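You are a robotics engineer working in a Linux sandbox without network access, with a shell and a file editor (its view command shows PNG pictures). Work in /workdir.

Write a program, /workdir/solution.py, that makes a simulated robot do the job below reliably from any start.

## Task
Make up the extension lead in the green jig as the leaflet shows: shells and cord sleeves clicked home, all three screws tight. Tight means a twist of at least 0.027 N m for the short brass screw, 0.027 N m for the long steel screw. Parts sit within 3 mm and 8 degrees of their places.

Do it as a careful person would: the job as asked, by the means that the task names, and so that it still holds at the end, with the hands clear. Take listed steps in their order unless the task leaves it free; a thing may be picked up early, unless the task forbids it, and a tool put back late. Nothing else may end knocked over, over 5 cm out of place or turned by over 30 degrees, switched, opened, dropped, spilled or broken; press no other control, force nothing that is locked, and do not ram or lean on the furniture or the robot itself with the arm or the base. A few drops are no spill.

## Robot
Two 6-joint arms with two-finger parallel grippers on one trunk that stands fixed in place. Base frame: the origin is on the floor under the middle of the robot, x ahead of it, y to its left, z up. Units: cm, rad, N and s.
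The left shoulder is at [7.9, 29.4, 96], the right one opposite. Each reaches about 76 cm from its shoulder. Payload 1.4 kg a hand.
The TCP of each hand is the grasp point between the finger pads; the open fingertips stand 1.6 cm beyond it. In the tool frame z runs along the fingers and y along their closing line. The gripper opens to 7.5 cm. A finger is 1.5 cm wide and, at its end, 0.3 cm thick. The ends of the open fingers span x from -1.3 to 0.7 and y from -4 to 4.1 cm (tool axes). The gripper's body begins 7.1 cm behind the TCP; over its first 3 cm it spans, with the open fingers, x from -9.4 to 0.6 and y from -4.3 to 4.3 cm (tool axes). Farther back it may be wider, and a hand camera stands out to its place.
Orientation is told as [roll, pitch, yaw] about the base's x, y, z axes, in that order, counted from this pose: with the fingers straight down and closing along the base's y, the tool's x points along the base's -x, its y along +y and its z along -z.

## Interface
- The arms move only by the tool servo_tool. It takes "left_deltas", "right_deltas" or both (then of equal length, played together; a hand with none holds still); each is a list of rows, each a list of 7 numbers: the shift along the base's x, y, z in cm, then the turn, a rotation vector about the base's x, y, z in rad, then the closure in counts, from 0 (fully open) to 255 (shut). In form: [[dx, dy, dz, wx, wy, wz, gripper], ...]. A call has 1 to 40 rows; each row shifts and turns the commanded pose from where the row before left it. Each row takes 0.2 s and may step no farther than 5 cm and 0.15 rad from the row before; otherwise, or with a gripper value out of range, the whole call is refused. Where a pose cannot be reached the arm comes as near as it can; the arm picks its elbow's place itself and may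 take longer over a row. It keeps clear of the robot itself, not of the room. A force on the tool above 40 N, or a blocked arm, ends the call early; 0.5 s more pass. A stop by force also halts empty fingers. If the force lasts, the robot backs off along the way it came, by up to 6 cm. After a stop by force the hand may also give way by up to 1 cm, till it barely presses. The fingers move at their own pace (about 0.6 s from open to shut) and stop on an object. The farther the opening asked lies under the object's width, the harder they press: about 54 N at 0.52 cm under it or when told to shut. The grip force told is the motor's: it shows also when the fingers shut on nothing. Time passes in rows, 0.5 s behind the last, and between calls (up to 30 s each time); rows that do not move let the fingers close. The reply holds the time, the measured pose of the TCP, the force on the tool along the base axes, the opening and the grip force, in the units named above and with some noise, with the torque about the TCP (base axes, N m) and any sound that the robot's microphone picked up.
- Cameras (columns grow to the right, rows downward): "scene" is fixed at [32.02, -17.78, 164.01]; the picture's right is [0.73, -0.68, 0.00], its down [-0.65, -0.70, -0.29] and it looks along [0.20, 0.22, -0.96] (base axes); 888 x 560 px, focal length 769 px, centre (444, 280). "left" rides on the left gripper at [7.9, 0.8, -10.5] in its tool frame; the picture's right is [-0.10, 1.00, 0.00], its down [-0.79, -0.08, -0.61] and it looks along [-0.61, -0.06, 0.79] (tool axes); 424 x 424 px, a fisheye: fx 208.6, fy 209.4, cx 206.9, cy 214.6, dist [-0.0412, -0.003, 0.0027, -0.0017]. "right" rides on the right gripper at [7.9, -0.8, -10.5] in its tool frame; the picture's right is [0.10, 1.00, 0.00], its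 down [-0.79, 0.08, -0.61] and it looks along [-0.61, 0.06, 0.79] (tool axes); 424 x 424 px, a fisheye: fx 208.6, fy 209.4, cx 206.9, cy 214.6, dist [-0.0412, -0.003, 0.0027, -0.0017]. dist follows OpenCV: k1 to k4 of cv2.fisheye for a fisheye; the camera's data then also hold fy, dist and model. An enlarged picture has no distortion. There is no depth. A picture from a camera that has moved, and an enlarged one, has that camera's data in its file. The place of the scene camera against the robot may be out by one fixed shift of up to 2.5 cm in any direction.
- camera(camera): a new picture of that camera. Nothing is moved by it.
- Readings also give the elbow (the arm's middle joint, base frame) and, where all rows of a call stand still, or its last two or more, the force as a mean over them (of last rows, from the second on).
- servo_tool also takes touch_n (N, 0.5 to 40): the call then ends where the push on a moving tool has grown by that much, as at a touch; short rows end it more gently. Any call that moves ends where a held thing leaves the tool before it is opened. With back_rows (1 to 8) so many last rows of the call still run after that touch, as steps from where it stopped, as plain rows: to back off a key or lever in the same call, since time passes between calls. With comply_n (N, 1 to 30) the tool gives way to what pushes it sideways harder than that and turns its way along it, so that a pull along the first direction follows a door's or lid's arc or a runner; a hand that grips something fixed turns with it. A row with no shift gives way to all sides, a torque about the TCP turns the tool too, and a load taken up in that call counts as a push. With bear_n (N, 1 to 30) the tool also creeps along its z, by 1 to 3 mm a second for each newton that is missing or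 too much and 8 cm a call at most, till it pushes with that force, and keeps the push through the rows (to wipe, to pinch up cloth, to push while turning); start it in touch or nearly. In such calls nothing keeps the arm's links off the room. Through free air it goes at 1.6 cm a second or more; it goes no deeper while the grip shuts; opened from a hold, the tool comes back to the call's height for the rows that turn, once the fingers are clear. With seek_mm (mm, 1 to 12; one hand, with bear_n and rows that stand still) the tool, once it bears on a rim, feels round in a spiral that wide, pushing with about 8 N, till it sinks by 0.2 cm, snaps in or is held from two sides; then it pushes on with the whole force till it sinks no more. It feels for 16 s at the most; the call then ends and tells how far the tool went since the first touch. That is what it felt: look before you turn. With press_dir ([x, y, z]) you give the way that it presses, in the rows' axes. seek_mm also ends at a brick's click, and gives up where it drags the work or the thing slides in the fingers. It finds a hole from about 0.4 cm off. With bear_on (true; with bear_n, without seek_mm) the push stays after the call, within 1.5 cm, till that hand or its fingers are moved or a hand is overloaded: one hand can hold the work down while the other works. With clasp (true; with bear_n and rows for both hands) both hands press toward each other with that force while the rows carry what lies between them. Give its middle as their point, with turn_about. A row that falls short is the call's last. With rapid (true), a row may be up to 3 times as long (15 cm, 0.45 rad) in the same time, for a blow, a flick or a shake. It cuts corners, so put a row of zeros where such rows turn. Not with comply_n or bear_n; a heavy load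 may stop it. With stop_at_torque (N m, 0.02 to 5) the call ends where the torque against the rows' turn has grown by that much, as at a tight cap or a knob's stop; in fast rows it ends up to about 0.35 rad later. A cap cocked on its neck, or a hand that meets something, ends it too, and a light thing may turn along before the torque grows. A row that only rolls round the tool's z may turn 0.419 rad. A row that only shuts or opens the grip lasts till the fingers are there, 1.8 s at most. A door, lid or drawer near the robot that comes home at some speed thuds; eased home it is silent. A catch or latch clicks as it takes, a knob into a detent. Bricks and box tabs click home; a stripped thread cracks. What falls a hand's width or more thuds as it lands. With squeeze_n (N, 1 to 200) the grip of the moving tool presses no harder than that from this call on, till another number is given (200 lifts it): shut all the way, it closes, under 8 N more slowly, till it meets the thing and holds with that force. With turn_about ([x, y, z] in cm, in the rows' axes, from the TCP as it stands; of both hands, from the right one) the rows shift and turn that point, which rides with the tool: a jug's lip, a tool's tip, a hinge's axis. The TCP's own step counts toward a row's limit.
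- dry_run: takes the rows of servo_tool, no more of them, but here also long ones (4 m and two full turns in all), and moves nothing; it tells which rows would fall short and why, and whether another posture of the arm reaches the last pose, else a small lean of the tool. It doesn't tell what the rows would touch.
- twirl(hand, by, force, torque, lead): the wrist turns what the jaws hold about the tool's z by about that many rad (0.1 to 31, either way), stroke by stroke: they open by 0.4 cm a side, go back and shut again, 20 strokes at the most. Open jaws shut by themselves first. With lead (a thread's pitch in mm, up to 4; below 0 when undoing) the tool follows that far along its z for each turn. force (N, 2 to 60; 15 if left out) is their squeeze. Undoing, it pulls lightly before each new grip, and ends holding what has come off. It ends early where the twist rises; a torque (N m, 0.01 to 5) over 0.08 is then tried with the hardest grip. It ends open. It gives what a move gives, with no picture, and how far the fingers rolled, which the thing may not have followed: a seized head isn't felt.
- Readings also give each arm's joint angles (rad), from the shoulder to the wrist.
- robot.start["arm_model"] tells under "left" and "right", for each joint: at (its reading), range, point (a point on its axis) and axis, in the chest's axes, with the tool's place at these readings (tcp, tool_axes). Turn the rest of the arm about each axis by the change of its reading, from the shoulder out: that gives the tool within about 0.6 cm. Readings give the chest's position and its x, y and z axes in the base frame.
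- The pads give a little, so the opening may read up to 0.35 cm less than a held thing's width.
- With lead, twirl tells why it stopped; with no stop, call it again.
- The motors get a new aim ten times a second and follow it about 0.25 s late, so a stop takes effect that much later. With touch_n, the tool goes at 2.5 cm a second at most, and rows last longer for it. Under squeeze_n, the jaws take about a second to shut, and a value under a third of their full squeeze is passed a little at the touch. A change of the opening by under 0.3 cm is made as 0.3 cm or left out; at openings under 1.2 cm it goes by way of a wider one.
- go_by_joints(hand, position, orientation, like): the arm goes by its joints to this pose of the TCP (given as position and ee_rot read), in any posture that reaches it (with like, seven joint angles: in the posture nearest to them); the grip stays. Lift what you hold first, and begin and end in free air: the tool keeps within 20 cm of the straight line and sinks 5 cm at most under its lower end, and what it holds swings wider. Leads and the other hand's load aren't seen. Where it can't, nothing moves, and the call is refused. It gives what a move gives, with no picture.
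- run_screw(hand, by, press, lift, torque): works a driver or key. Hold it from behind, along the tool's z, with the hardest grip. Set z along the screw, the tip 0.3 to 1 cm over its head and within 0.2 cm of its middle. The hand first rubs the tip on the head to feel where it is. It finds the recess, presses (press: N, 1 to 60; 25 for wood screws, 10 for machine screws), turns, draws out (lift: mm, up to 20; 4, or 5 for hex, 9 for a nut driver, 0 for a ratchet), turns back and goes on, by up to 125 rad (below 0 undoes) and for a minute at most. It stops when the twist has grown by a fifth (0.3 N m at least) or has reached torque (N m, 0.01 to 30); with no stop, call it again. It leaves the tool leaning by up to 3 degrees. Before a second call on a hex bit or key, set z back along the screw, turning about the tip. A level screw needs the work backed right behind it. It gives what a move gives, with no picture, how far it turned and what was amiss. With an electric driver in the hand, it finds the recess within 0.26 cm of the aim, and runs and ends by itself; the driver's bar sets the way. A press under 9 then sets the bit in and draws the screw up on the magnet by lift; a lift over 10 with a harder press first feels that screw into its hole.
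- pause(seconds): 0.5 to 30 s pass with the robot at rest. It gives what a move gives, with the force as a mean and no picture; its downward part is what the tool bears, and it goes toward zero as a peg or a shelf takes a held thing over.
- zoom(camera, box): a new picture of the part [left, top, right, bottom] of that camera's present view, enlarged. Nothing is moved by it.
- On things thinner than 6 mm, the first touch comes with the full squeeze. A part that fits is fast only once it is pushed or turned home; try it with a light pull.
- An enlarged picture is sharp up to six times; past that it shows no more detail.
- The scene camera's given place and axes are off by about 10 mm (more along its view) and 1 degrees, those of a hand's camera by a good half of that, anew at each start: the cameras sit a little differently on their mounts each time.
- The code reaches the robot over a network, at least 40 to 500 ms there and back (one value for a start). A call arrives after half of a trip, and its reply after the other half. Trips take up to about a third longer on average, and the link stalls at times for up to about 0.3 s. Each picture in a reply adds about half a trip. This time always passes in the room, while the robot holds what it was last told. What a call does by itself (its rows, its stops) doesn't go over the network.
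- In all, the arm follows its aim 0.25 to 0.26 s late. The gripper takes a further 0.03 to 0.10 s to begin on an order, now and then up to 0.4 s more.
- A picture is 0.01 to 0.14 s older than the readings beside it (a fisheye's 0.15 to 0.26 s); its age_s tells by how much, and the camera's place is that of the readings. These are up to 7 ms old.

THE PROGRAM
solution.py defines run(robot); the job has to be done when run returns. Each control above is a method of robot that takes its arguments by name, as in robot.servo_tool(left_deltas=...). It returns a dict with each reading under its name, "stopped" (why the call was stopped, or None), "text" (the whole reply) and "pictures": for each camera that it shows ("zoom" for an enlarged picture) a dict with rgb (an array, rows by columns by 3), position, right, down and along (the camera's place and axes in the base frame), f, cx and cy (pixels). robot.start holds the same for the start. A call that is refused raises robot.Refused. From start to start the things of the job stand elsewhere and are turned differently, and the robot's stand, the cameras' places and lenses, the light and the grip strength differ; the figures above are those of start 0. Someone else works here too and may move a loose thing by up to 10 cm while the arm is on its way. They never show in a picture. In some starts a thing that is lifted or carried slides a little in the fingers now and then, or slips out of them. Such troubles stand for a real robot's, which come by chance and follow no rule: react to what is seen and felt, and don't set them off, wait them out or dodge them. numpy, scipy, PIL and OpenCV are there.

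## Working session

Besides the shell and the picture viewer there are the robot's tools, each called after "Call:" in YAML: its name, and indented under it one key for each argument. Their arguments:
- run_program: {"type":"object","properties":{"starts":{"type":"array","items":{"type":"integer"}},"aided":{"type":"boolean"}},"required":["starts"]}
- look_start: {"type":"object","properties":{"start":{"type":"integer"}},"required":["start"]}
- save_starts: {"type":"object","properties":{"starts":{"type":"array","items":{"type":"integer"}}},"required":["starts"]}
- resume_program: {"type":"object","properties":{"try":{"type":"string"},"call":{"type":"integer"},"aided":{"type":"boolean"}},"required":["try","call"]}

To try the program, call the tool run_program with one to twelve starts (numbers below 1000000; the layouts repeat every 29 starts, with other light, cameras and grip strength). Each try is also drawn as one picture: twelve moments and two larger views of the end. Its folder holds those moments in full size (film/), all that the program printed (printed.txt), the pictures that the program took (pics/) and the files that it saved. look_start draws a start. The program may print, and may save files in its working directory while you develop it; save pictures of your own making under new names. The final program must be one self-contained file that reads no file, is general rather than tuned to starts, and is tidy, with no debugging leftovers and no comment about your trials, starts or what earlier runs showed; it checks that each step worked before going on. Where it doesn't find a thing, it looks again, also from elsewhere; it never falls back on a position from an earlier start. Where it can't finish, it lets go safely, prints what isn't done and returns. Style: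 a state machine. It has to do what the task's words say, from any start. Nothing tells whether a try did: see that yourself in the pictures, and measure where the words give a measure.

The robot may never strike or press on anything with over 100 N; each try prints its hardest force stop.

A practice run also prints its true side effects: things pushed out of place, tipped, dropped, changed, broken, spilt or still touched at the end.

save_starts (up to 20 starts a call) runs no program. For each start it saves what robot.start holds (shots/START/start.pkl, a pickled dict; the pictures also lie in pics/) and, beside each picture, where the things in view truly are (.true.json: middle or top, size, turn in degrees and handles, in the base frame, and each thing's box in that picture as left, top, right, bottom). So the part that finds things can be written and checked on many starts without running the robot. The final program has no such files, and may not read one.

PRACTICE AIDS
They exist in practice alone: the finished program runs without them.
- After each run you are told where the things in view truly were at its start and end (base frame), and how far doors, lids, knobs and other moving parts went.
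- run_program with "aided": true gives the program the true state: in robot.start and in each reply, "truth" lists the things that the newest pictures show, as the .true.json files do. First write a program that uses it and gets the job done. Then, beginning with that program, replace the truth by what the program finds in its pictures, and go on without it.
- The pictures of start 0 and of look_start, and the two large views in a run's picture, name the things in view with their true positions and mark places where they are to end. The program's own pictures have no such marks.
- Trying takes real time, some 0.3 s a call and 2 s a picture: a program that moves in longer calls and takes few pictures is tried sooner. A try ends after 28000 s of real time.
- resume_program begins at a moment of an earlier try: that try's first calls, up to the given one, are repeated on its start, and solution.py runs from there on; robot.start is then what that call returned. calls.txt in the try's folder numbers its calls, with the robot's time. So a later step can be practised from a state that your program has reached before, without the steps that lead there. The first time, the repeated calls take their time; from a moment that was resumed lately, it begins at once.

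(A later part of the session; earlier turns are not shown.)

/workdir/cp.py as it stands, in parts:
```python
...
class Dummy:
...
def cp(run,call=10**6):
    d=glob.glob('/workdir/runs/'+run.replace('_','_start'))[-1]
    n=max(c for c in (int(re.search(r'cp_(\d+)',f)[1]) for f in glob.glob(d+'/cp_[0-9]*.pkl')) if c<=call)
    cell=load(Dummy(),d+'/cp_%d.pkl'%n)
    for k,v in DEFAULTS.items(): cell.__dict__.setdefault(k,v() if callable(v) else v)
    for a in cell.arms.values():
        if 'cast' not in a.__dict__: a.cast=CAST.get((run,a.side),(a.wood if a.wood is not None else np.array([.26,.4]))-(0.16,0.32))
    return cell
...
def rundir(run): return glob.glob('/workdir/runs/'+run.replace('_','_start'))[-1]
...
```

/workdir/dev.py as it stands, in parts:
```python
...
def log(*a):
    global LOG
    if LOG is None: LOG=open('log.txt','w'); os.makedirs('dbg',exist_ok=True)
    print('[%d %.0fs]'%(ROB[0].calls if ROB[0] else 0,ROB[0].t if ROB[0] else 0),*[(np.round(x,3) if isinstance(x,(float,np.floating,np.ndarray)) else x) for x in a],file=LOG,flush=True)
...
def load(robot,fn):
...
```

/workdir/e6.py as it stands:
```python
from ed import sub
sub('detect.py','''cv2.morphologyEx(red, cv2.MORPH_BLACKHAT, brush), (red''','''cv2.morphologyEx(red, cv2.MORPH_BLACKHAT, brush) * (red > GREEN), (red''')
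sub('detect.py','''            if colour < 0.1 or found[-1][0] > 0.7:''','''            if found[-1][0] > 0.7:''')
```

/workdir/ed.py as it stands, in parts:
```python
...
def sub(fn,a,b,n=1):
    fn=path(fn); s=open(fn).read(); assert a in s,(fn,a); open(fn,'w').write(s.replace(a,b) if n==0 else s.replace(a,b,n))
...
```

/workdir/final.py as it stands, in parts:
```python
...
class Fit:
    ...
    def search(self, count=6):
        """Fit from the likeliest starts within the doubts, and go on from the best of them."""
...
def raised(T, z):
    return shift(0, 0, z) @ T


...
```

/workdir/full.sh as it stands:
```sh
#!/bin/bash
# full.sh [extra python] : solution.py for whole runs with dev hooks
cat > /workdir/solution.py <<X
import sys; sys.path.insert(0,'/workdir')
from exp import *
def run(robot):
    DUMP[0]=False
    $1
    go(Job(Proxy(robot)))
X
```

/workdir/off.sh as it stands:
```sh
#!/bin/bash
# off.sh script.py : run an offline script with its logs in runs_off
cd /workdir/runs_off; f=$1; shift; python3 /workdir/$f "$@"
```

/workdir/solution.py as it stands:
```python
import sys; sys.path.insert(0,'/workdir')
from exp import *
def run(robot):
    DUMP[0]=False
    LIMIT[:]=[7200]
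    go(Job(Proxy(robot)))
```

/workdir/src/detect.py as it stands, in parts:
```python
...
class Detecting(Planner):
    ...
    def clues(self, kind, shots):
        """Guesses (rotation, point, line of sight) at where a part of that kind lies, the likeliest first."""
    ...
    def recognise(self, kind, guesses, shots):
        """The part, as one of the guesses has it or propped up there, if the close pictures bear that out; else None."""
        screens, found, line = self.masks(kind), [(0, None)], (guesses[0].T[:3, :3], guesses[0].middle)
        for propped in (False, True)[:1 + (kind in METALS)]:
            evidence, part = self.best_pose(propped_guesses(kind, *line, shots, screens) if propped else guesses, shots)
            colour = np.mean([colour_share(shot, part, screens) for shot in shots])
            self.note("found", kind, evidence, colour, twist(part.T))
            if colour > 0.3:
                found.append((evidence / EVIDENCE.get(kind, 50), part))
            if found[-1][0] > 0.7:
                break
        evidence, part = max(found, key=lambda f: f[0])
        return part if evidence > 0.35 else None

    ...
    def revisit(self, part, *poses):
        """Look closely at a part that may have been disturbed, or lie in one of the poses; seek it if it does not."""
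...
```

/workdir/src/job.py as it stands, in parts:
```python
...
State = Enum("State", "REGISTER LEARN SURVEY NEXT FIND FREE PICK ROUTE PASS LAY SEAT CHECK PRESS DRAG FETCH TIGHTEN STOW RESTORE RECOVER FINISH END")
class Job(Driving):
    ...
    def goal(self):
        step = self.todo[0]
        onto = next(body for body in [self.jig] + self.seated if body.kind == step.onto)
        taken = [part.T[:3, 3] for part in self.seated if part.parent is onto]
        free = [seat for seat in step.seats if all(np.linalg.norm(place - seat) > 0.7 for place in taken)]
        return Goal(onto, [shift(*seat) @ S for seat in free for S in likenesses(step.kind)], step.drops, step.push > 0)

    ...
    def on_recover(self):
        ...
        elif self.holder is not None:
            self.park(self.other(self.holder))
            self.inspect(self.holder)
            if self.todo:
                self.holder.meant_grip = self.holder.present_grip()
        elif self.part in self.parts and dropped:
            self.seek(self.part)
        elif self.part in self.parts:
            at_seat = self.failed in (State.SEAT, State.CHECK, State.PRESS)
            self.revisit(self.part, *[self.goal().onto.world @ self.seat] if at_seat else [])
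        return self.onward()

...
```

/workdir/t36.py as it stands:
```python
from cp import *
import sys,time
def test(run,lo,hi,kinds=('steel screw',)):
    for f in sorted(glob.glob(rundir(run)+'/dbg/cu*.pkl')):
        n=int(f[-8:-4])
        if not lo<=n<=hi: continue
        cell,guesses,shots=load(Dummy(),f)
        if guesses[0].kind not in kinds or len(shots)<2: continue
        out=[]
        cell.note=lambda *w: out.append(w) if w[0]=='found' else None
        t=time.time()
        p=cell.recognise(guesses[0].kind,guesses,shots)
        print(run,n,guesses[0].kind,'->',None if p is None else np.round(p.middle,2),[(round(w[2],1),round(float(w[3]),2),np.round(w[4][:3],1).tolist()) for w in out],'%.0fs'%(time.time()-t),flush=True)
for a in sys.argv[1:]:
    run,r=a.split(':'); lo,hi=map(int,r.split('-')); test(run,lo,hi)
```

```bash
cd /workdir; cat > e7.py <<'E'
from ed import sub
sub('detect.py','colour = np.mean([colour_share','colour = np.median([colour_share')
sub('job.py','''            at_seat = self.failed in (State.SEAT, State.CHECK, State.PRESS)
            self.revisit(self.part, *[self.goal().onto.world @ self.seat] if at_seat else [])
''','''            heights = (0, 0.75 * self.todo[0].mouth) if self.failed in (State.SEAT, State.CHECK, State.PRESS) else ()
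            self.revisit(self.part, *[raised(self.goal().onto.world @ self.seat, height) for height in heights])
''')
E
python3 e7.py; cat > t39.py <<'E'
from cp import *
import sys,time
# all closeups of the survey in two runs: same verdicts as before?
for run in sys.argv[1:]:
    L=open(rundir(run)+'/log.txt').read().split('\n')
    for i,l in enumerate(L):
        m=re.search(r'closeups #(\d+)',l)
        if m and int(l[1:].split()[0])<260:
            cell,guesses,shots=load(Dummy(),rundir(run)+'/dbg/cu%04d.pkl'%int(m[1])); out=[]
            if guesses[0].kind not in ('rail','prong','brass screw'): continue
            old=[x.split('found')[1].split('[')[0].split()[-2:] for x in L[i:i+6] if 'found' in x and x.split()[0]==l.split()[0]]
            cell.note=lambda *w: out.append(w) if w[0]=='found' else None
            p=cell.recognise(guesses[0].kind,guesses,shots)
            print(run,m[1],guesses[0].kind,p is not None,[(round(float(w[2]),1),round(float(w[3]),2)) for w in out],old,flush=True)
E
./off.sh t39.py 087_23 087_21 & ./off.sh t39.py 087_77 087_20; wait; python3 build.py
```

```text
087_77 29 rail True [(37.0, 0.82)] [['36.986', '0.803']]
087_23 30 rail True [(43.9, 0.88)] [['43.932', '0.851']]
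087_77 34 rail True [(35.7, 0.89)] [['35.705', '0.904']]
087_23 35 rail True [(40.3, 0.88)] [['40.325', '0.899']]
087_77 39 prong True [(38.8, 0.89)] [['38.751', '0.874']]
087_77 44 prong True [(25.7, 0.78)] [['25.714', '0.755']]
087_77 49 brass screw True [(19.1, 0.88)] [['19.095', '0.881']]
087_23 40 prong True [(25.0, 0.79)] [['24.971', '0.735']]
087_23 45 prong True [(33.0, 0.89)] [['32.968', '0.887']]
087_23 50 brass screw True [(13.8, 0.77)] [['13.806', '0.755']]
087_20 30 rail True [(33.8, 0.84)] [['33.819', '0.851']]
087_20 35 rail True [(43.8, 0.88)] [['43.799', '0.886']]
087_21 31 rail True [(42.8, 0.83)] [['42.808', '0.826']]
087_20 40 prong True [(33.5, 0.74)] [['33.506', '0.742']]
087_21 36 rail True [(33.8, 0.89)] [['33.816', '0.879']]
087_21 41 prong True [(30.0, 0.82)] [['30.016', '0.824']]
087_20 45 prong True [(30.9, 0.89)] [['30.946', '0.834']]
087_20 50 brass screw True [(7.2, 0.72), (6.6, 0.68)] [['7.171', '0.689'], ['6.644', '0.663']]
087_21 46 prong True [(8.0, 0.69), (24.2, 0.66)] [['7.954', '0.677'], ['24.208', '0.695']]
087_21 52 brass screw True [(17.0, 0.87)] [['16.956', '0.891']]
3165 lines
```

```bash
cd /workdir; cat > t40.py <<'E'
from cp import *
import sys
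for run in sys.argv[1:]:
    L=open(rundir(run)+'/log.txt').read().split('\n')
    l=next(x for x in L if 'clues steel' in x); n=int(l[1:].split()[0])
    cell=cp(run,n); out=[]; cell.note=lambda *w: out.append(w)
    cell.clues('steel screw',cell.overview); print(run,'\n old',l.split('screw')[1],'\n new',out[0][2],flush=True)
E
(./off.sh t36.py 087_24:335-357 087_24:725-725 087_25:373-379 | sed 's/np.float64//g'; ./off.sh t40.py 087_25 087_20 087_21) & ./off.sh t40.py 087_75 087_27 087_22 087_77 087_28; wait
```

```text
087_75 
 old  [(30, -26, -3), (28, 0, -6), (27, -4, 3), (27, -26, -10), (23, 0, -6), (22, 0, -5)] 
 new [(30, -26, -3), (27, -26, -10), (15, -31, -11), (14, -22, -11), (14, -16, -11), (14, -24, -11)]
087_27 
 old  [(44, -20, -6), (41, -6, -11), (36, -28, 13), (36, -29, 13), (35, -33, -4), (34, -33, -4)] 
 new [(44, -20, -6), (41, -6, -11), (36, -28, 13), (36, -29, 13), (35, -33, -4), (34, -33, -4)]
087_22 
 old  [(59, -32, 0), (58, -32, 0), (47, -27, 2), (45, -32, 0), (45, -27, 2), (39, 0, -5)] 
 new [(59, -32, 0), (58, -32, 0), (47, -27, 2), (45, -32, 0), (45, -27, 2), (25, -29, 13)]
087_77 
 old  [(55, -37, -8), (51, -51, 3), (43, -37, -8), (35, -37, -8), (33, -6, -11), (30, 0, -5)] 
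 new [(55, -37, -8), (51, -51, 3), (43, -37, -8), (35, -37, -8), (33, -6, -11), (29, -29, 13)]
087_28 
 old  [(46, -33, -6), (45, -33, -6), (40, -27, -6), (37, -6, -11), (35, -5, -11), (35, 0, -5)] 
 new [(46, -33, -6), (45, -33, -6), (40, -27, -6), (37, -6, -11), (35, -5, -11), (34, -27, -6)]
087_24 335 steel screw -> None [((-0.7), 0.2, [11.5, 1.3, 2.2]), ((1.4), 0.12, [11.8, 1.7, 1.6])] 4s
087_24 344 steel screw -> None [((6.0), -0.09, [11.5, 1.4, 1.3]), ((5.5), -0.11, [10.1, 0.6, 1.7])] 3s
087_24 357 steel screw -> None [((6.3), -0.16, [12.0, 1.7, 1.3]), ((5.1), -0.12, [12.1, 1.8, 1.2])] 3s
087_24 725 steel screw -> None [((12.0), -0.03, [4.6, -8.6, 0.4]), ((1.5), 0.36, [5.1, -7.9, 0.7])] 3s
087_25 373 steel screw -> None [((-0.0), 0.7, [25.3, 7.0, 0.3]), ((0.7), 0.87, [25.3, 7.3, 0.4])] 3s
087_25 379 steel screw -> None [((5.9), -0.02, [22.0, 3.3, 0.2]), ((-0.6), 0.18, [23.1, 3.8, 0.3])] 3s
087_25 
 old  [(43, -30, 2), (40, -30, 2), (29, 0, -5), (26, -4, 3), (24, 0, -6), (21, 0, -5)] 
 new [(43, -30, 2), (40, -30, 2)]
087_20 
 old  [(38, 0, -5), (33, -6, -11), (31, -25, -6), (28, -25, -6), (28, -21, -6), (24, 0, -5)] 
 new [(33, -6, -11), (31, -25, -6), (28, -25, -6), (28, -21, -6), (23, -21, -6), (19, -4, -11)]
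087_21 
 old  [(41, -33, 0), (36, -6, -11), (35, 0, -5), (35, 0, -5), (33, -26, -4), (32, -33, 0)] 
 new [(41, -33, 0), (36, -6, -11), (33, -26, -4), (32, -33, 0), (27, -26, -4), (17, -15, -11)]
```

```bash
cd /workdir; cp -r src src_c17; ./full.sh 'LIMIT[:]=[7500]'; cat solution.py; df -h /workdir | tail -1; du -sh runs
```

```text
import sys; sys.path.insert(0,'/workdir')
from exp import *
def run(robot):
    DUMP[0]=False
    LIMIT[:]=[7500]
    go(Job(Proxy(robot)))
/dev/vda        252G   31G   51G  39% /
29G	runs
```

Call:
run_program:
  starts: [104,107,108,109,111,112,113,116,119,122,125,128]

```text
start 104: the program ran to its end; ended at 1881 s after 838 calls; force stops 0; side effects: none; picture: runs/088_start104/film.png
truly, at the start (base frame, cm): brass prong middle [45.1, 6.4, 73.3], turned 176.0 degrees; brass contact rail middle [45.0, 19.2, 73.5], turned -44.0 degrees; brass prong middle [42.1, 11.1, 72.2], turned 80.0 degrees; brass contact rail middle [50.0, 33.9, 72.5], turned 101.0 degrees; white lower shell middle [60.8, 9.5, 74.0], turned -90.0 degrees; cream lower shell middle [61.0, 18.5, 74.0], turned -90.0 degrees; white upper shell middle [54.6, 9.5, 74.0], turned -90.0 degrees; cream upper shell middle [54.3, 18.5, 73.6], turned -90.0 degrees; white cord sleeve middle [57.0, -16.1, 74.0], turned -90.0 degrees; black cord sleeve middle [51.2, -16.6, 74.0], turned -90.0 degrees; short brass screw middle [55.4, 26.9, 73.2], turned -113.0 degrees; long steel screw middle [44.0, 24.2, 73.2], turned -19.0 degrees; long steel screw middle [49.9, 24.5, 73.2], turned 50.0 degrees; yellow flat screwdriver middle [60.1, 26.8, 79.7], turned -90.0 degrees; green jig middle [53.8, -2.0, 74.4], turned -90.0 degrees; lead work board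 middle [53.8, -5.0, 74.6], turned -90.0 degrees
truly, at the end (base frame, cm): brass prong middle [52.5, -4.1, 75.0], turned -90.0 degrees; brass contact rail middle [45.0, 19.2, 73.5], turned -44.0 degrees; brass prong middle [51.0, 15.0, 73.2], turned -21.0 degrees; brass contact rail middle [50.0, 33.9, 72.5], turned 101.0 degrees; white lower shell middle [53.4, -6.4, 74.8], turned -90.0 degrees; cream lower shell middle [47.6, -4.1, 74.9], turned -91.0 degrees; white upper shell middle [54.6, 9.5, 74.0], turned -90.0 degrees; cream upper shell middle [54.3, 18.5, 73.6], turned -90.0 degrees; white cord sleeve middle [57.0, -16.1, 74.0], turned -90.0 degrees; black cord sleeve middle [51.2, -16.6, 74.0], turned -90.0 degrees; short brass screw middle [55.5, 26.9, 73.2], turned -48.0 degrees; long steel screw middle [43.9, 24.1, 73.2], turned -90.0 degrees; long steel screw middle [50.0, 24.4, 73.2], turned -21.0 degrees; yellow flat screwdriver middle [60.1, 26.8, 79.7], turned -90.0 degrees; short grey cord middle [53.8, -29.6, 73.3]; green jig middle [50.2, -4.1, 74.4], turned -91.0 degrees
Not done (the fingers cannot get at the prong): prong not fitted, rail not fitted, rail not fitted, black sleeve not fitted, white sleeve not fitted, cream upper shell not fitted, white upper shell not fitted, steel screw not fitted, steel screw not fitted, brass screw not fitted, jig not put back.

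start 107: the program ran to its end; ended at 8320 s after 4199 calls; force stops 0; side effects: none; picture: runs/088_start107/film.png
truly, at the start (base frame, cm): brass prong middle [50.6, 10.4, 73.3], turned 127.0 degrees; brass contact rail middle [50.6, 20.6, 73.5], turned 108.0 degrees; brass prong middle [45.8, 9.5, 74.2], turned -90.0 degrees; brass contact rail middle [43.8, 17.3, 73.5], turned -109.0 degrees; white lower shell middle [60.8, 9.5, 74.0], turned -90.0 degrees; cream lower shell middle [61.0, 18.5, 74.0], turned -90.0 degrees; white upper shell middle [54.6, 9.5, 74.0], turned -90.0 degrees; cream upper shell middle [49.3, 33.9, 73.1], turned -147.0 degrees; white cord sleeve middle [57.0, -16.1, 74.0], turned -90.0 degrees; black cord sleeve middle [51.2, -16.6, 74.0], turned -90.0 degrees; short brass screw middle [57.3, 34.4, 72.2], turned 111.0 degrees; long steel screw middle [47.3, 23.9, 73.2], turned 92.0 degrees; long steel screw middle [47.3, 19.6, 73.2], turned 124.0 degrees; green jig middle [53.8, -2.0, 74.4], turned -90.0 degrees; lead work board middle [53.8, -5.0, 74.6], turned -90.0 degrees; short grey cord middle [53.8, -29.6, 73.3]
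truly, at the end (base frame, cm): brass prong middle [58.3, -2.2, 75.0], turned -86.0 degrees; brass contact rail middle [52.6, -1.8, 75.2], turned 90.0 degrees; brass prong middle [56.5, -2.2, 75.0], turned -89.0 degrees; brass contact rail middle [50.7, -1.8, 75.2], turned 90.0 degrees; white lower shell middle [57.4, -4.4, 74.8], turned -90.0 degrees; cream lower shell middle [51.6, -2.2, 74.9], turned -90.0 degrees; white upper shell middle [57.4, -4.4, 75.5], turned -90.0 degrees; cream upper shell middle [51.6, -2.2, 75.9], turned -90.0 degrees; white cord sleeve middle [57.4, -5.8, 75.2], turned -89.0 degrees; black cord sleeve middle [51.6, -7.0, 75.3], turned -91.0 degrees; short brass screw middle [57.4, -4.0, 75.3], turned 156.0 degrees; long steel screw middle [51.6, -3.1, 75.6], turned 68.0 degrees; long steel screw middle [51.7, -0.3, 75.6], turned -22.0 degrees; yellow flat screwdriver middle [60.3, 26.8, 79.7], turned -57.0 degrees; short grey cord middle [52.7, -20.4, 73.6]; lead work board middle [54.1, -4.9, 74.6], turned -90.0 degrees
The extension lead is made up.

start 108: the program ran to its end; ended at 5111 s after 2842 calls; force stops 0; side effects: none; picture: runs/088_start108/film.png
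truly, at the start (base frame, cm): brass prong middle [43.4, -2.5, 73.1], turned -165.0 degrees; brass contact rail middle [48.8, 13.5, 74.3], turned -90.0 degrees; brass prong middle [42.0, 9.6, 72.7], turned 2.0 degrees; brass contact rail middle [48.6, 29.1, 72.5], turned -44.0 degrees; white lower shell middle [60.8, 4.5, 74.0], turned -90.0 degrees; cream lower shell middle [61.0, 13.5, 74.0], turned -90.0 degrees; white upper shell middle [54.6, 4.5, 74.0], turned -90.0 degrees; cream upper shell middle [54.3, 13.5, 73.6], turned -90.0 degrees; white cord sleeve middle [57.0, -21.1, 74.0], turned -90.0 degrees; black cord sleeve middle [51.2, -21.6, 74.0], turned -90.0 degrees; short brass screw middle [46.6, 13.6, 73.2], turned -90.0 degrees; long steel screw middle [54.7, 26.7, 72.2], turned 123.0 degrees; long steel screw middle [49.7, 19.6, 73.2], turned 149.0 degrees; yellow flat screwdriver middle [60.1, 21.8, 79.7], turned -90.0 degrees; green jig middle [53.8, -7.0, 74.4], turned -90.0 degrees; lead work board middle [53.8, -10.0, 74.6], turned -90.0 degrees
truly, at the end (base frame, cm): brass prong middle [56.2, -7.8, 75.0], turned -91.0 degrees; brass contact rail middle [50.4, -7.1, 75.2], turned -92.0 degrees; brass prong middle [54.3, -7.8, 75.0], turned -92.0 degrees; brass contact rail middle [48.5, -7.1, 75.2], turned -92.0 degrees; white lower shell middle [55.2, -10.0, 74.8], turned -91.0 degrees; cream lower shell middle [49.5, -7.6, 74.9], turned -92.0 degrees; white upper shell middle [55.2, -10.0, 75.5], turned -91.0 degrees; cream upper shell middle [49.5, -7.6, 75.9], turned -92.0 degrees; white cord sleeve middle [55.2, -11.4, 75.2], turned -92.0 degrees; black cord sleeve middle [49.3, -12.4, 75.3], turned -92.0 degrees; short brass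 screw middle [55.2, -9.6, 75.3], turned -74.0 degrees; long steel screw middle [49.6, -5.7, 75.6], turned 65.0 degrees; long steel screw middle [49.5, -8.5, 75.6], turned -117.0 degrees; short grey cord middle [51.0, -25.8, 73.5]; yellow flat screwdriver middle [60.3, 21.9, 79.7], turned -108.0 degrees; green jig middle [52.1, -7.7, 74.4], turned -92.0 degrees
The extension lead is made up.

start 109: the program ran to its end; ended at 7162 s after 4232 calls; force stops 0; side effects: none; picture: runs/088_start109/film.png
truly, at the start (base frame, cm): brass prong middle [41.8, -10.0, 72.3], turned -89.0 degrees; brass contact rail middle [46.0, 23.1, 72.5], turned -130.0 degrees; brass prong middle [41.8, 9.6, 72.3], turned -43.0 degrees; brass contact rail middle [51.9, 24.6, 72.5], turned 84.0 degrees; white lower shell middle [60.8, -0.5, 74.0], turned -90.0 degrees; cream lower shell middle [61.0, 8.5, 74.0], turned -90.0 degrees; white upper shell middle [54.6, -0.5, 74.0], turned -90.0 degrees; cream upper shell middle [54.3, 8.5, 73.6], turned -90.0 degrees; white cord sleeve middle [57.0, -26.1, 74.0], turned -90.0 degrees; black cord sleeve middle [51.2, -26.6, 74.0], turned -90.0 degrees; green jig middle [53.8, -12.0, 74.4], turned -90.0 degrees; lead work board middle [53.8, -15.0, 74.6], turned -90.0 degrees; short grey cord middle [53.8, -39.6, 73.3]; extension cord middle [48.2, 48.2, 67.3]; pliers handle middle [59.7, 59.4, 81.0], turned to 0.0 degrees (shut 0.0, open 36.0); steel pliers middle [60.2, 58.2, 80.9], turned -90.0 degrees
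truly, at the end (base frame, cm): brass prong middle [56.2, -11.9, 75.0], turned -90.0 degrees; brass contact rail middle [52.3, -11.5, 75.2], turned 91.0 degrees; brass prong middle [58.0, -12.0, 75.0], turned -86.0 degrees; white lower shell middle [57.1, -14.2, 74.8], turned -90.0 degrees; cream lower shell middle [51.3, -12.0, 74.9], turned -90.0 degrees; white upper shell middle [57.1, -14.2, 75.5], turned -90.0 degrees; cream upper shell middle [51.3, -12.0, 75.9], turned -90.0 degrees; white cord sleeve middle [57.1, -15.5, 75.2], turned -89.0 degrees; black cord sleeve middle [51.3, -16.8, 75.3], turned -90.0 degrees; short brass screw middle [57.1, -13.7, 75.3], turned -160.0 degrees; long steel screw middle [51.3, -10.1, 75.6], turned 73.0 degrees; short grey cord middle [52.7, -30.2, 73.6]; yellow flat screwdriver middle [60.3, 16.7, 79.7], turned -43.0 degrees; lead work board middle [54.0, -14.9, 74.6], turned -90.0 degrees; green jig middle [53.9, -12.0, 74.4], turned -90.0 degrees; extension cord middle [48.2, 48.2, 67.3]
truly, parts that move: pliers handle turns from 0 (shut) to 36 (open) degrees: 0 at the start, 0 to 0 on the way, 0 at the end; outlet switch turns from -12 (shut) to 12 (open) degrees: -12 at the start, -12 to -12 on the way, -12 at the end
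The extension lead is made up.

start 111: the program ran to its end; ended at 4700 s after 2522 calls; force stops 0; side effects: none; picture: runs/088_start111/film.png
truly, at the start (base frame, cm): brass prong middle [40.1, 11.4, 73.2], turned 18.0 degrees; brass contact rail middle [43.8, 18.5, 74.3], turned -90.0 degrees; brass prong middle [37.2, 15.7, 72.3], turned 101.0 degrees; brass contact rail middle [43.4, 33.5, 72.5], turned 53.0 degrees; white lower shell middle [55.8, 9.5, 74.0], turned -90.0 degrees; cream lower shell middle [56.0, 18.5, 74.0], turned -90.0 degrees; white upper shell middle [49.6, 9.5, 74.0], turned -90.0 degrees; cream upper shell middle [49.3, 18.5, 73.6], turned -90.0 degrees; white cord sleeve middle [52.0, -16.1, 74.0], turned -90.0 degrees; black cord sleeve middle [46.2, -16.6, 74.0], turned -90.0 degrees; short brass screw middle [50.7, 31.3, 72.2], turned -116.0 degrees; long steel screw middle [45.3, 24.5, 73.2], turned 46.0 degrees; long steel screw middle [53.8, 32.3, 72.2], turned 61.0 degrees; green jig middle [48.8, -2.0, 74.4], turned -90.0 degrees; lead work board middle [48.8, -5.0, 74.6], turned -90.0 degrees; yellow flat screwdriver middle [55.1, 26.8, 79.7], turned -90.0 degrees
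truly, at the end (base frame, cm): brass prong middle [52.9, -2.4, 75.0], turned -90.0 degrees; brass contact rail middle [47.1, -1.8, 75.2], turned -91.0 degrees; brass prong middle [51.0, -2.4, 75.0], turned -91.0 degrees; brass contact rail middle [45.2, -1.8, 75.2], turned -91.0 degrees; white lower shell middle [51.9, -4.6, 74.8], turned -91.0 degrees; cream lower shell middle [46.2, -2.3, 74.9], turned -91.0 degrees; white upper shell middle [51.9, -4.6, 75.5], turned -91.0 degrees; cream upper shell middle [46.2, -2.3, 75.9], turned -91.0 degrees; white cord sleeve middle [51.9, -5.9, 75.2], turned -91.0 degrees; black cord sleeve middle [46.1, -7.1, 75.3], turned -91.0 degrees; short brass screw middle [51.9, -4.1, 75.3], turned -113.0 degrees; long steel screw middle [46.1, -3.2, 75.6], turned -112.0 degrees; long steel screw middle [46.2, -0.4, 75.6], turned 70.0 degrees; yellow flat screwdriver middle [55.2, 26.9, 79.7], turned -107.0 degrees; short grey cord middle [47.6, -20.5, 73.6]; orange tester screwdriver middle [63.0, 30.1, 72.6], turned -12.0 degrees
The extension lead is made up.

start 112: the program ran to its end; ended at 5188 s after 2542 calls; force stops 0; side effects: none; picture: runs/088_start112/film.png
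truly, at the start (base frame, cm): brass prong middle [32.1, 14.4, 72.7], turned -162.0 degrees; brass contact rail middle [38.8, 23.5, 74.3], turned -90.0 degrees; brass prong middle [35.3, 19.1, 73.6], turned 90.0 degrees; brass contact rail middle [39.4, 37.7, 72.5], turned -139.0 degrees; white lower shell middle [50.8, 14.5, 74.0], turned -90.0 degrees; cream lower shell middle [51.0, 23.5, 74.0], turned -90.0 degrees; white upper shell middle [44.6, 14.5, 74.0], turned -90.0 degrees; cream upper shell middle [44.3, 23.5, 73.6], turned -90.0 degrees; white cord sleeve middle [47.0, -11.1, 74.0], turned -90.0 degrees; black cord sleeve middle [41.2, -11.6, 74.0], turned -90.0 degrees; short brass screw middle [40.0, 33.1, 73.2], turned -121.0 degrees; long steel screw middle [46.0, 33.9, 73.2], turned 55.0 degrees; long steel screw middle [42.8, 31.8, 73.9], turned -90.0 degrees; yellow flat screwdriver middle [50.1, 31.8, 79.7], turned -90.0 degrees; green jig middle [43.8, 3.0, 74.4], turned -90.0 degrees; lead work board middle [43.8, 0.0, 74.6], turned -90.0 degrees
truly, at the end (base frame, cm): brass prong middle [46.2, 3.1, 75.0], turned -90.0 degrees; brass contact rail middle [40.4, 3.5, 75.2], turned 90.0 degrees; brass prong middle [48.1, 3.1, 75.0], turned -90.0 degrees; brass contact rail middle [42.3, 3.5, 75.2], turned 90.0 degrees; white lower shell middle [47.2, 0.9, 74.8], turned -90.0 degrees; cream lower shell middle [41.4, 3.0, 74.9], turned -90.0 degrees; white upper shell middle [47.2, 0.9, 75.5], turned -91.0 degrees; cream upper shell middle [41.4, 3.0, 75.9], turned -90.0 degrees; white cord sleeve middle [47.2, -0.5, 75.2], turned -91.0 degrees; black cord sleeve middle [41.4, -1.8, 75.3], turned -90.0 degrees; yellow flat screwdriver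 middle [50.2, 31.8, 79.7], turned -39.0 degrees; short grey cord middle [43.8, -14.7, 73.6]; orange tester screwdriver middle [58.0, 35.1, 72.6], turned -12.0 degrees; white plug middle [62.2, 32.9, 74.0], turned 161.0 degrees; green jig middle [44.0, 3.1, 74.4], turned -90.0 degrees; white plug middle [62.8, 29.1, 73.3], turned -151.0 degrees
The extension lead is made up.

start 113: the program ran to its end; ended at 5058 s after 2286 calls; force stops 0; side effects: none; picture: runs/088_start113/film.png
truly, at the start (base frame, cm): brass prong middle [50.5, -1.6, 73.3], turned 135.0 degrees; brass contact rail middle [43.4, 9.1, 73.5], turned 101.0 degrees; brass prong middle [50.3, -5.5, 73.3], turned -35.0 degrees; brass contact rail middle [50.3, 18.2, 72.5], turned -47.0 degrees; white lower shell middle [60.8, -5.5, 74.0], turned -90.0 degrees; cream lower shell middle [61.0, 3.5, 74.0], turned -90.0 degrees; white upper shell middle [54.6, -5.5, 74.0], turned -90.0 degrees; cream upper shell middle [54.3, 3.5, 73.6], turned -90.0 degrees; white cord sleeve middle [57.0, -31.1, 74.0], turned -90.0 degrees; black cord sleeve middle [51.2, -31.6, 74.0], turned -90.0 degrees; short brass screw middle [51.0, 23.4, 72.2], turned -48.0 degrees; long steel screw middle [54.2, 26.1, 72.2], turned -44.0 degrees; long steel screw middle [56.4, 22.8, 72.2], turned 156.0 degrees; green jig middle [53.8, -17.0, 74.4], turned -90.0 degrees; lead work board middle [53.8, -20.0, 74.6], turned -90.0 degrees; pliers handle middle [59.7, 54.4, 81.0], turned to 0.0 degrees (shut 0.0, open 36.0)
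truly, at the end (base frame, cm): brass contact rail middle [50.1, -16.5, 75.2], turned 89.0 degrees; white lower shell middle [56.8, -19.3, 74.8], turned -90.0 degrees; cream lower shell middle [51.1, -17.0, 74.9], turned -91.0 degrees; white upper shell middle [56.8, -19.3, 75.5], turned -90.0 degrees; cream upper shell middle [51.1, -17.0, 75.9], turned -91.0 degrees; white cord sleeve middle [56.9, -20.6, 75.2], turned -91.0 degrees; black cord sleeve middle [51.0, -21.8, 75.3], turned -91.0 degrees; short grey cord middle [53.3, -34.9, 73.6]; green jig middle [53.7, -17.0, 74.4], turned -91.0 degrees; lead work board middle [53.6, -20.1, 74.6], turned -91.0 degrees; yellow flat screwdriver middle [60.2, 11.7, 79.7], turned -68.0 degrees; extension cord middle [48.2, 43.2, 67.3]; pliers handle middle [59.7, 54.4, 81.0], turned to 0.0 degrees (shut 0.0, open 36.0); steel pliers middle [60.2, 53.2, 80.9], turned -90.0 degrees; stripped cord end middle [67.0, 38.3, 72.7], turned 48.0 degrees; three-way socket block middle [68.7, 27.3, 73.0], turned -171.0 degrees
truly, parts that move: pliers handle turns from 0 (shut) to 36 (open) degrees: 0 at the start, 0 to 0 on the way, 0 at the end
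The extension lead is made up.

start 116: the program ran to its end; ended at 6022 s after 2977 calls; force stops 0; side effects: none; picture: runs/088_start116/film.png
truly, at the start (base frame, cm): brass prong middle [51.4, 6.3, 73.3], turned 98.0 degrees; brass contact rail middle [49.3, 27.2, 72.2], turned 156.0 degrees; brass prong middle [46.6, 7.3, 73.3], turned 139.0 degrees; brass contact rail middle [48.4, 12.8, 73.5], turned 2.0 degrees; white lower shell middle [60.8, 4.5, 74.0], turned -90.0 degrees; cream lower shell middle [61.0, 13.5, 74.0], turned -90.0 degrees; white upper shell middle [54.6, 4.5, 74.0], turned -90.0 degrees; cream upper shell middle [54.3, 13.5, 73.6], turned -90.0 degrees; white cord sleeve middle [57.0, -21.1, 74.0], turned -90.0 degrees; black cord sleeve middle [51.2, -21.6, 74.0], turned -90.0 degrees; long steel screw middle [55.1, 21.5, 73.2], turned 63.0 degrees; long steel screw middle [42.3, 21.3, 72.2], turned 157.0 degrees; yellow flat screwdriver middle [60.1, 21.8, 79.7], turned -90.0 degrees; green jig middle [53.8, -7.0, 74.4], turned -90.0 degrees; lead work board middle [53.8, -10.0, 74.6], turned -90.0 degrees; short grey cord middle [53.8, -34.6, 73.3]
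truly, at the end (base frame, cm): brass prong middle [55.9, -7.4, 75.0], turned -88.0 degrees; brass contact rail middle [52.0, -6.9, 75.2], turned -89.0 degrees; brass prong middle [57.8, -7.4, 75.0], turned -88.0 degrees; brass contact rail middle [50.1, -7.0, 75.2], turned -89.0 degrees; white lower shell middle [56.9, -9.7, 74.8], turned -90.0 degrees; cream lower shell middle [51.1, -7.5, 74.9], turned -89.0 degrees; white upper shell middle [56.9, -9.7, 75.5], turned -90.0 degrees; cream upper shell middle [51.1, -7.5, 75.9], turned -90.0 degrees; white cord sleeve middle [56.9, -11.0, 75.2], turned -89.0 degrees; black cord sleeve middle [51.2, -12.3, 75.3], turned -90.0 degrees; short brass screw middle [56.9, -9.2, 75.3], turned 75.0 degrees; long steel screw middle [51.1, -8.4, 75.6], turned 70.0 degrees; long steel screw middle [51.1, -5.6, 75.6], turned -71.0 degrees; short grey cord middle [52.4, -25.6, 73.6]; yellow flat screwdriver middle [60.2, 21.7, 79.7], turned -97.0 degrees; lead work board middle [53.7, -10.0, 74.6], turned -90.0 degrees
The extension lead is made up.

start 119: the program ran to its end; ended at 5155 s after 2879 calls; force stops 0; side effects: none; picture: runs/088_start119/film.png
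truly, at the start (base frame, cm): brass prong middle [37.3, -1.7, 73.3], turned 66.0 degrees; brass contact rail middle [34.1, 21.4, 72.5], turned 55.0 degrees; brass prong middle [32.1, 1.3, 72.2], turned 105.0 degrees; brass contact rail middle [45.5, 12.0, 73.5], turned -78.0 degrees; white lower shell middle [50.8, -5.5, 74.0], turned -90.0 degrees; cream lower shell middle [51.0, 3.5, 74.0], turned -90.0 degrees; white upper shell middle [44.6, -5.5, 74.0], turned -90.0 degrees; cream upper shell middle [44.3, 3.5, 73.6], turned -90.0 degrees; white cord sleeve middle [47.0, -31.1, 74.0], turned -90.0 degrees; black cord sleeve middle [41.2, -31.6, 74.0], turned -90.0 degrees; long steel screw middle [45.3, 20.7, 72.2], turned 121.0 degrees; green jig middle [43.8, -17.0, 74.4], turned -90.0 degrees; yellow flat screwdriver middle [50.1, 11.8, 79.7], turned -90.0 degrees; lead work board middle [43.8, -20.0, 74.6], turned -90.0 degrees; extension lead leaflet middle [67.5, -20.8, 84.4], turned -90.0 degrees; orange tester screwdriver middle [58.0, 15.1, 72.6], turned -12.0 degrees
truly, at the end (base frame, cm): brass prong middle [46.2, -16.9, 75.0], turned -90.0 degrees; brass contact rail middle [42.3, -16.4, 75.2], turned 90.0 degrees; brass prong middle [48.1, -16.8, 75.0], turned -89.0 degrees; brass contact rail middle [40.4, -16.4, 75.2], turned -90.0 degrees; white lower shell middle [47.2, -19.1, 74.8], turned -90.0 degrees; cream lower shell middle [41.4, -16.9, 74.9], turned -90.0 degrees; white upper shell middle [47.2, -19.1, 75.5], turned -90.0 degrees; cream upper shell middle [41.4, -16.9, 75.9], turned -90.0 degrees; white cord sleeve middle [47.2, -20.5, 75.2], turned -89.0 degrees; black cord sleeve middle [41.4, -21.7, 75.3], turned -87.0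 degrees; short grey cord middle [43.8, -34.7, 73.6]; green jig middle [44.0, -16.9, 74.4], turned -90.0 degrees; lead work board middle [43.9, -20.0, 74.6], turned -90.0 degrees; yellow flat screwdriver middle [50.3, 11.9, 79.7], turned -121.0 degrees; extension cord middle [38.2, 43.2, 67.3]; steel pliers middle [50.2, 53.2, 80.9], turned -90.0 degrees
truly, parts that move: pliers handle turns from 0 (shut) to 36 (open) degrees: 0 at the start, 0 to 0 on the way, 0 at the end
The extension lead is made up.

start 122: the program ran to its end; ended at 8042 s after 4057 calls; force stops 0; side effects: none; picture: runs/088_start122/film.png
truly, at the start (base frame, cm): brass prong middle [49.0, 11.7, 73.3], turned -158.0 degrees; brass contact rail middle [49.5, 27.2, 74.4], turned -123.0 degrees; brass contact rail middle [55.7, 35.7, 72.5], turned 84.0 degrees; white lower shell middle [60.8, 9.5, 74.0], turned -90.0 degrees; cream lower shell middle [61.0, 18.5, 74.0], turned -90.0 degrees; white upper shell middle [54.6, 9.5, 74.0], turned -90.0 degrees; cream upper shell middle [54.3, 18.5, 73.6], turned -90.0 degrees; white cord sleeve middle [57.0, -16.1, 74.0], turned -90.0 degrees; black cord sleeve middle [51.2, -16.6, 74.0], turned -90.0 degrees; long steel screw middle [56.9, 25.0, 73.2], turned -166.0 degrees; long steel screw middle [54.6, 32.3, 72.2], turned -177.0 degrees; green jig middle [53.8, -2.0, 74.4], turned -90.0 degrees; lead work board middle [53.8, -5.0, 74.6], turned -90.0 degrees; short grey cord middle [53.8, -29.6, 73.3]; extension cord middle [48.2, 58.2, 67.3]
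truly, at the end (base frame, cm): brass prong middle [56.2, -2.3, 75.0], turned -87.0 degrees; brass prong middle [58.1, -2.3, 75.0], turned -91.0 degrees; brass contact rail middle [52.3, -1.9, 75.2], turned -91.0 degrees; white lower shell middle [57.1, -4.6, 74.8], turned -92.0 degrees; cream lower shell middle [51.4, -2.3, 74.9], turned -91.0 degrees; white upper shell middle [57.1, -4.6, 75.5], turned -92.0 degrees; cream upper shell middle [51.4, -2.3, 75.9], turned -91.0 degrees; white cord sleeve middle [57.1, -5.9, 75.2], turned -90.0 degrees; black cord sleeve middle [51.3, -7.1, 75.3], turned -91.0 degrees; short brass screw middle [57.1, -4.1, 75.3], turned 70.0 degrees; long steel screw middle [51.4, -0.4, 75.6], turned -1.0 degrees; long steel screw middle [51.3, -3.2, 75.6], turned 68.0 degrees; yellow flat screwdriver middle [60.3, 26.8, 79.7], turned -102.0 degrees; short grey cord middle [52.5, -20.5, 73.6]; lead work board middle [54.0, -5.0, 74.6], turned -90.0 degrees; green jig middle [54.0, -2.3, 74.4], turned -91.0 degrees
The extension lead is made up.

start 125: the program ran to its end; ended at 7534 s after 3878 calls; force stops 0; side effects: none; picture: runs/088_start125/film.png
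truly, at the start (base frame, cm): brass prong middle [41.7, 2.9, 72.3], turned 133.0 degrees; brass contact rail middle [53.1, 25.3, 73.5], turned -128.0 degrees; brass prong middle [62.9, 5.9, 73.3], turned 174.0 degrees; brass contact rail middle [45.3, 18.5, 74.3], turned -90.0 degrees; white lower shell middle [60.8, 9.5, 74.0], turned -90.0 degrees; cream lower shell middle [61.0, 18.5, 74.0], turned -90.0 degrees; white upper shell middle [54.6, 9.5, 74.0], turned -90.0 degrees; cream upper shell middle [49.7, 31.8, 73.2], turned 166.0 degrees; white cord sleeve middle [57.0, -16.1, 74.0], turned -90.0 degrees; black cord sleeve middle [51.2, -16.6, 74.0], turned -90.0 degrees; long steel screw middle [43.3, 19.5, 73.2], turned 106.0 degrees; long steel screw middle [50.6, 19.0, 73.2], turned -112.0 degrees; yellow flat screwdriver middle [60.1, 26.8, 79.7], turned -90.0 degrees; green jig middle [53.8, -2.0, 74.4], turned -90.0 degrees; lead work board middle [53.8, -5.0, 74.6], turned -90.0 degrees; orange tester screwdriver middle [68.0, 30.1, 72.6], turned -12.0 degrees
truly, at the end (base frame, cm): brass prong middle [56.1, -2.5, 75.0], turned -89.0 degrees; brass prong middle [58.0, -2.5, 75.0], turned -90.0 degrees; brass contact rail middle [50.4, -1.9, 75.2], turned -91.0 degrees; white lower shell middle [57.1, -4.7, 74.8], turned -90.0 degrees; cream lower shell middle [51.3, -2.4, 74.9], turned -91.0 degrees; white upper shell middle [57.1, -4.7, 75.5], turned -90.0 degrees; cream upper shell middle [51.3, -2.4, 75.9], turned -91.0 degrees; white cord sleeve middle [57.1, -6.1, 75.2], turned -90.0 degrees; black cord sleeve middle [51.2, -7.2, 75.3], turned -92.0 degrees; short brass screw middle [57.1, -4.3, 75.3], turned 75.0 degrees; long steel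 screw middle [51.4, -0.5, 75.6], turned -66.0 degrees; long steel screw middle [51.3, -3.3, 75.6], turned 156.0 degrees; yellow flat screwdriver middle [60.2, 26.8, 79.7], turned -69.0 degrees; short grey cord middle [52.3, -20.6, 73.6]; lead work board middle [54.0, -5.0, 74.6], turned -90.0 degrees; green jig middle [53.9, -2.5, 74.4], turned -91.0 degrees
The extension lead is made up.

start 128: the program ran to its end; ended at 7812 s after 3797 calls; force stops 0; side effects: el driver is still touched; picture: runs/088_start128/film.png
truly, at the start (base frame, cm): brass prong middle [42.6, -3.2, 72.3], turned 98.0 degrees; brass contact rail middle [46.0, 14.5, 73.5], turned -176.0 degrees; brass prong middle [46.3, -0.5, 73.8], turned 112.0 degrees; brass contact rail middle [47.1, 26.1, 72.5], turned 115.0 degrees; white lower shell middle [60.8, -0.5, 74.0], turned -90.0 degrees; cream lower shell middle [61.0, 8.5, 74.0], turned -90.0 degrees; white upper shell middle [54.6, -0.5, 74.0], turned -90.0 degrees; cream upper shell middle [54.3, 8.5, 73.6], turned -90.0 degrees; white cord sleeve middle [57.0, -26.1, 74.0], turned -90.0 degrees; black cord sleeve middle [51.2, -26.6, 74.0], turned -90.0 degrees; yellow flat screwdriver middle [60.1, 16.8, 79.7], turned -90.0 degrees; green jig middle [53.8, -12.0, 74.4], turned -90.0 degrees; lead work board middle [53.8, -15.0, 74.6], turned -90.0 degrees
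truly, at the end (base frame, cm): brass contact rail middle [47.1, -12.5, 75.2], turned 89.0 degrees; brass contact rail middle [49.0, -12.5, 75.2], turned 89.0 degrees; white lower shell middle [53.8, -15.3, 74.8], turned -90.0 degrees; cream lower shell middle [48.1, -13.0, 74.9], turned -91.0 degrees; white upper shell middle [53.8, -15.3, 75.5], turned -91.0 degrees; cream upper shell middle [48.1, -13.0, 75.9], turned -91.0 degrees; white cord sleeve middle [53.8, -16.6, 75.2], turned -89.0 degrees; black cord sleeve middle [48.0, -17.8, 75.3], turned -91.0 degrees; yellow flat screwdriver middle [35.6, 30.0, 95.7], turned 103.0 degrees; short grey cord middle [51.4, -30.9, 73.6]; green jig middle [50.7, -13.1, 74.4], turned -91.0 degrees; lead work board middle [53.9, -15.0, 74.6], turned -90.0 degrees; extension cord middle [48.2, 48.2, 67.3]; three-way socket block middle [68.7, 32.3, 73.0], turned -171.0 degrees; steel pliers middle [60.2, 58.2, 80.9], turned -90.0 degrees; pliers handle middle [59.7, 59.4, 81.0], turned to 0.0 degrees (shut 0.0, open 36.0)
truly, parts that move: outlet switch turns from -12 (shut) to 12 (open) degrees: -12 at the start, -12 to -12 on the way, -12 at the end; pliers handle turns from 0 (shut) to 36 (open) degrees: 0 at the start, 0 to 0 on the way, 0 at the end
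Not done (out of the left arm's reach): screwdriver not put back, jig not put back.
```

```bash
cd /workdir; for s in 104 107 108 109 111 112 113 116 119 122 125 128; do echo "--- $s"; grep -E "trouble" runs/088_start$s/log.txt | cut -c1-90 | head -24; done
```

```text
--- 104
[819 1823s] trouble the prong has slipped out
[836 1854s] trouble the fingers cannot get at the prong
--- 107
[1329 2862s] trouble the fingers missed the brass screw
[1364 2938s] trouble the fingers missed the brass screw
[1401 3042s] trouble the fingers missed the brass screw
[3211 6595s] trouble the screwdriver sits askew in the grip
--- 108
[765 1427s] trouble the black sleeve does not sit in its place
[1200 2124s] trouble the fingers missed the steel screw
[1380 2498s] trouble the left hand is held up
[1417 2567s] trouble the fingers missed the steel screw
[1564 2835s] trouble the fingers missed the steel screw
--- 109
[952 1700s] trouble the steel screw is not where it was
[1346 2432s] trouble the fingers missed the brass screw
[1397 2534s] trouble the brass screw is not where it was
[1589 2844s] trouble the brass screw does not go in
[3307 5681s] trouble the screwdriver sits askew in the grip
--- 111
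--- 112
[219 513s] trouble the cream lower shell has slipped out
[588 1228s] trouble the prong does not sit in its place
--- 113
[1067 2406s] trouble the right hand missed the steel screw
[1071 2420s] trouble the steel screw has slipped out
--- 116
[446 956s] trouble the arms are in each other's way
[891 1876s] trouble the black sleeve does not sit in its place
[957 2001s] trouble the black sleeve does not sit in its place
[1024 2119s] trouble the black sleeve does not sit in its place
[1080 2227s] trouble the black sleeve does not sit in its place
--- 119
[1215 2309s] trouble the fingers missed the brass screw
--- 122
[2314 4846s] trouble the screwdriver sits askew in the grip
[2695 5612s] trouble the screwdriver sits askew in the grip
[3480 7052s] trouble the screwdriver sits askew in the grip
--- 125
[2425 4822s] trouble the steel screw does not come tight
[3387 6694s] trouble the screwdriver sits askew in the grip
--- 128
[456 1020s] trouble the fingers missed the prong
[2150 4575s] trouble the screwdriver sits askew in the grip
[3300 6886s] trouble the screwdriver sits askew in the grip
[3717 7569s] trouble the screwdriver has shifted between the fingers
[3724 7591s] trouble out of the left arm's reach
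[3731 7611s] trouble out of the left arm's reach
[3738 7631s] trouble out of the left arm's reach
[3751 7670s] trouble the screwdriver has shifted between the fingers
[3759 7696s] trouble out of the left arm's reach
[3766 7716s] trouble out of the left arm's reach
[3773 7736s] trouble out of the left arm's reach
[3780 7756s] trouble out of the left arm's reach
[3787 7777s] trouble out of the left arm's reach
[3794 7797s] trouble out of the left arm's reach
```

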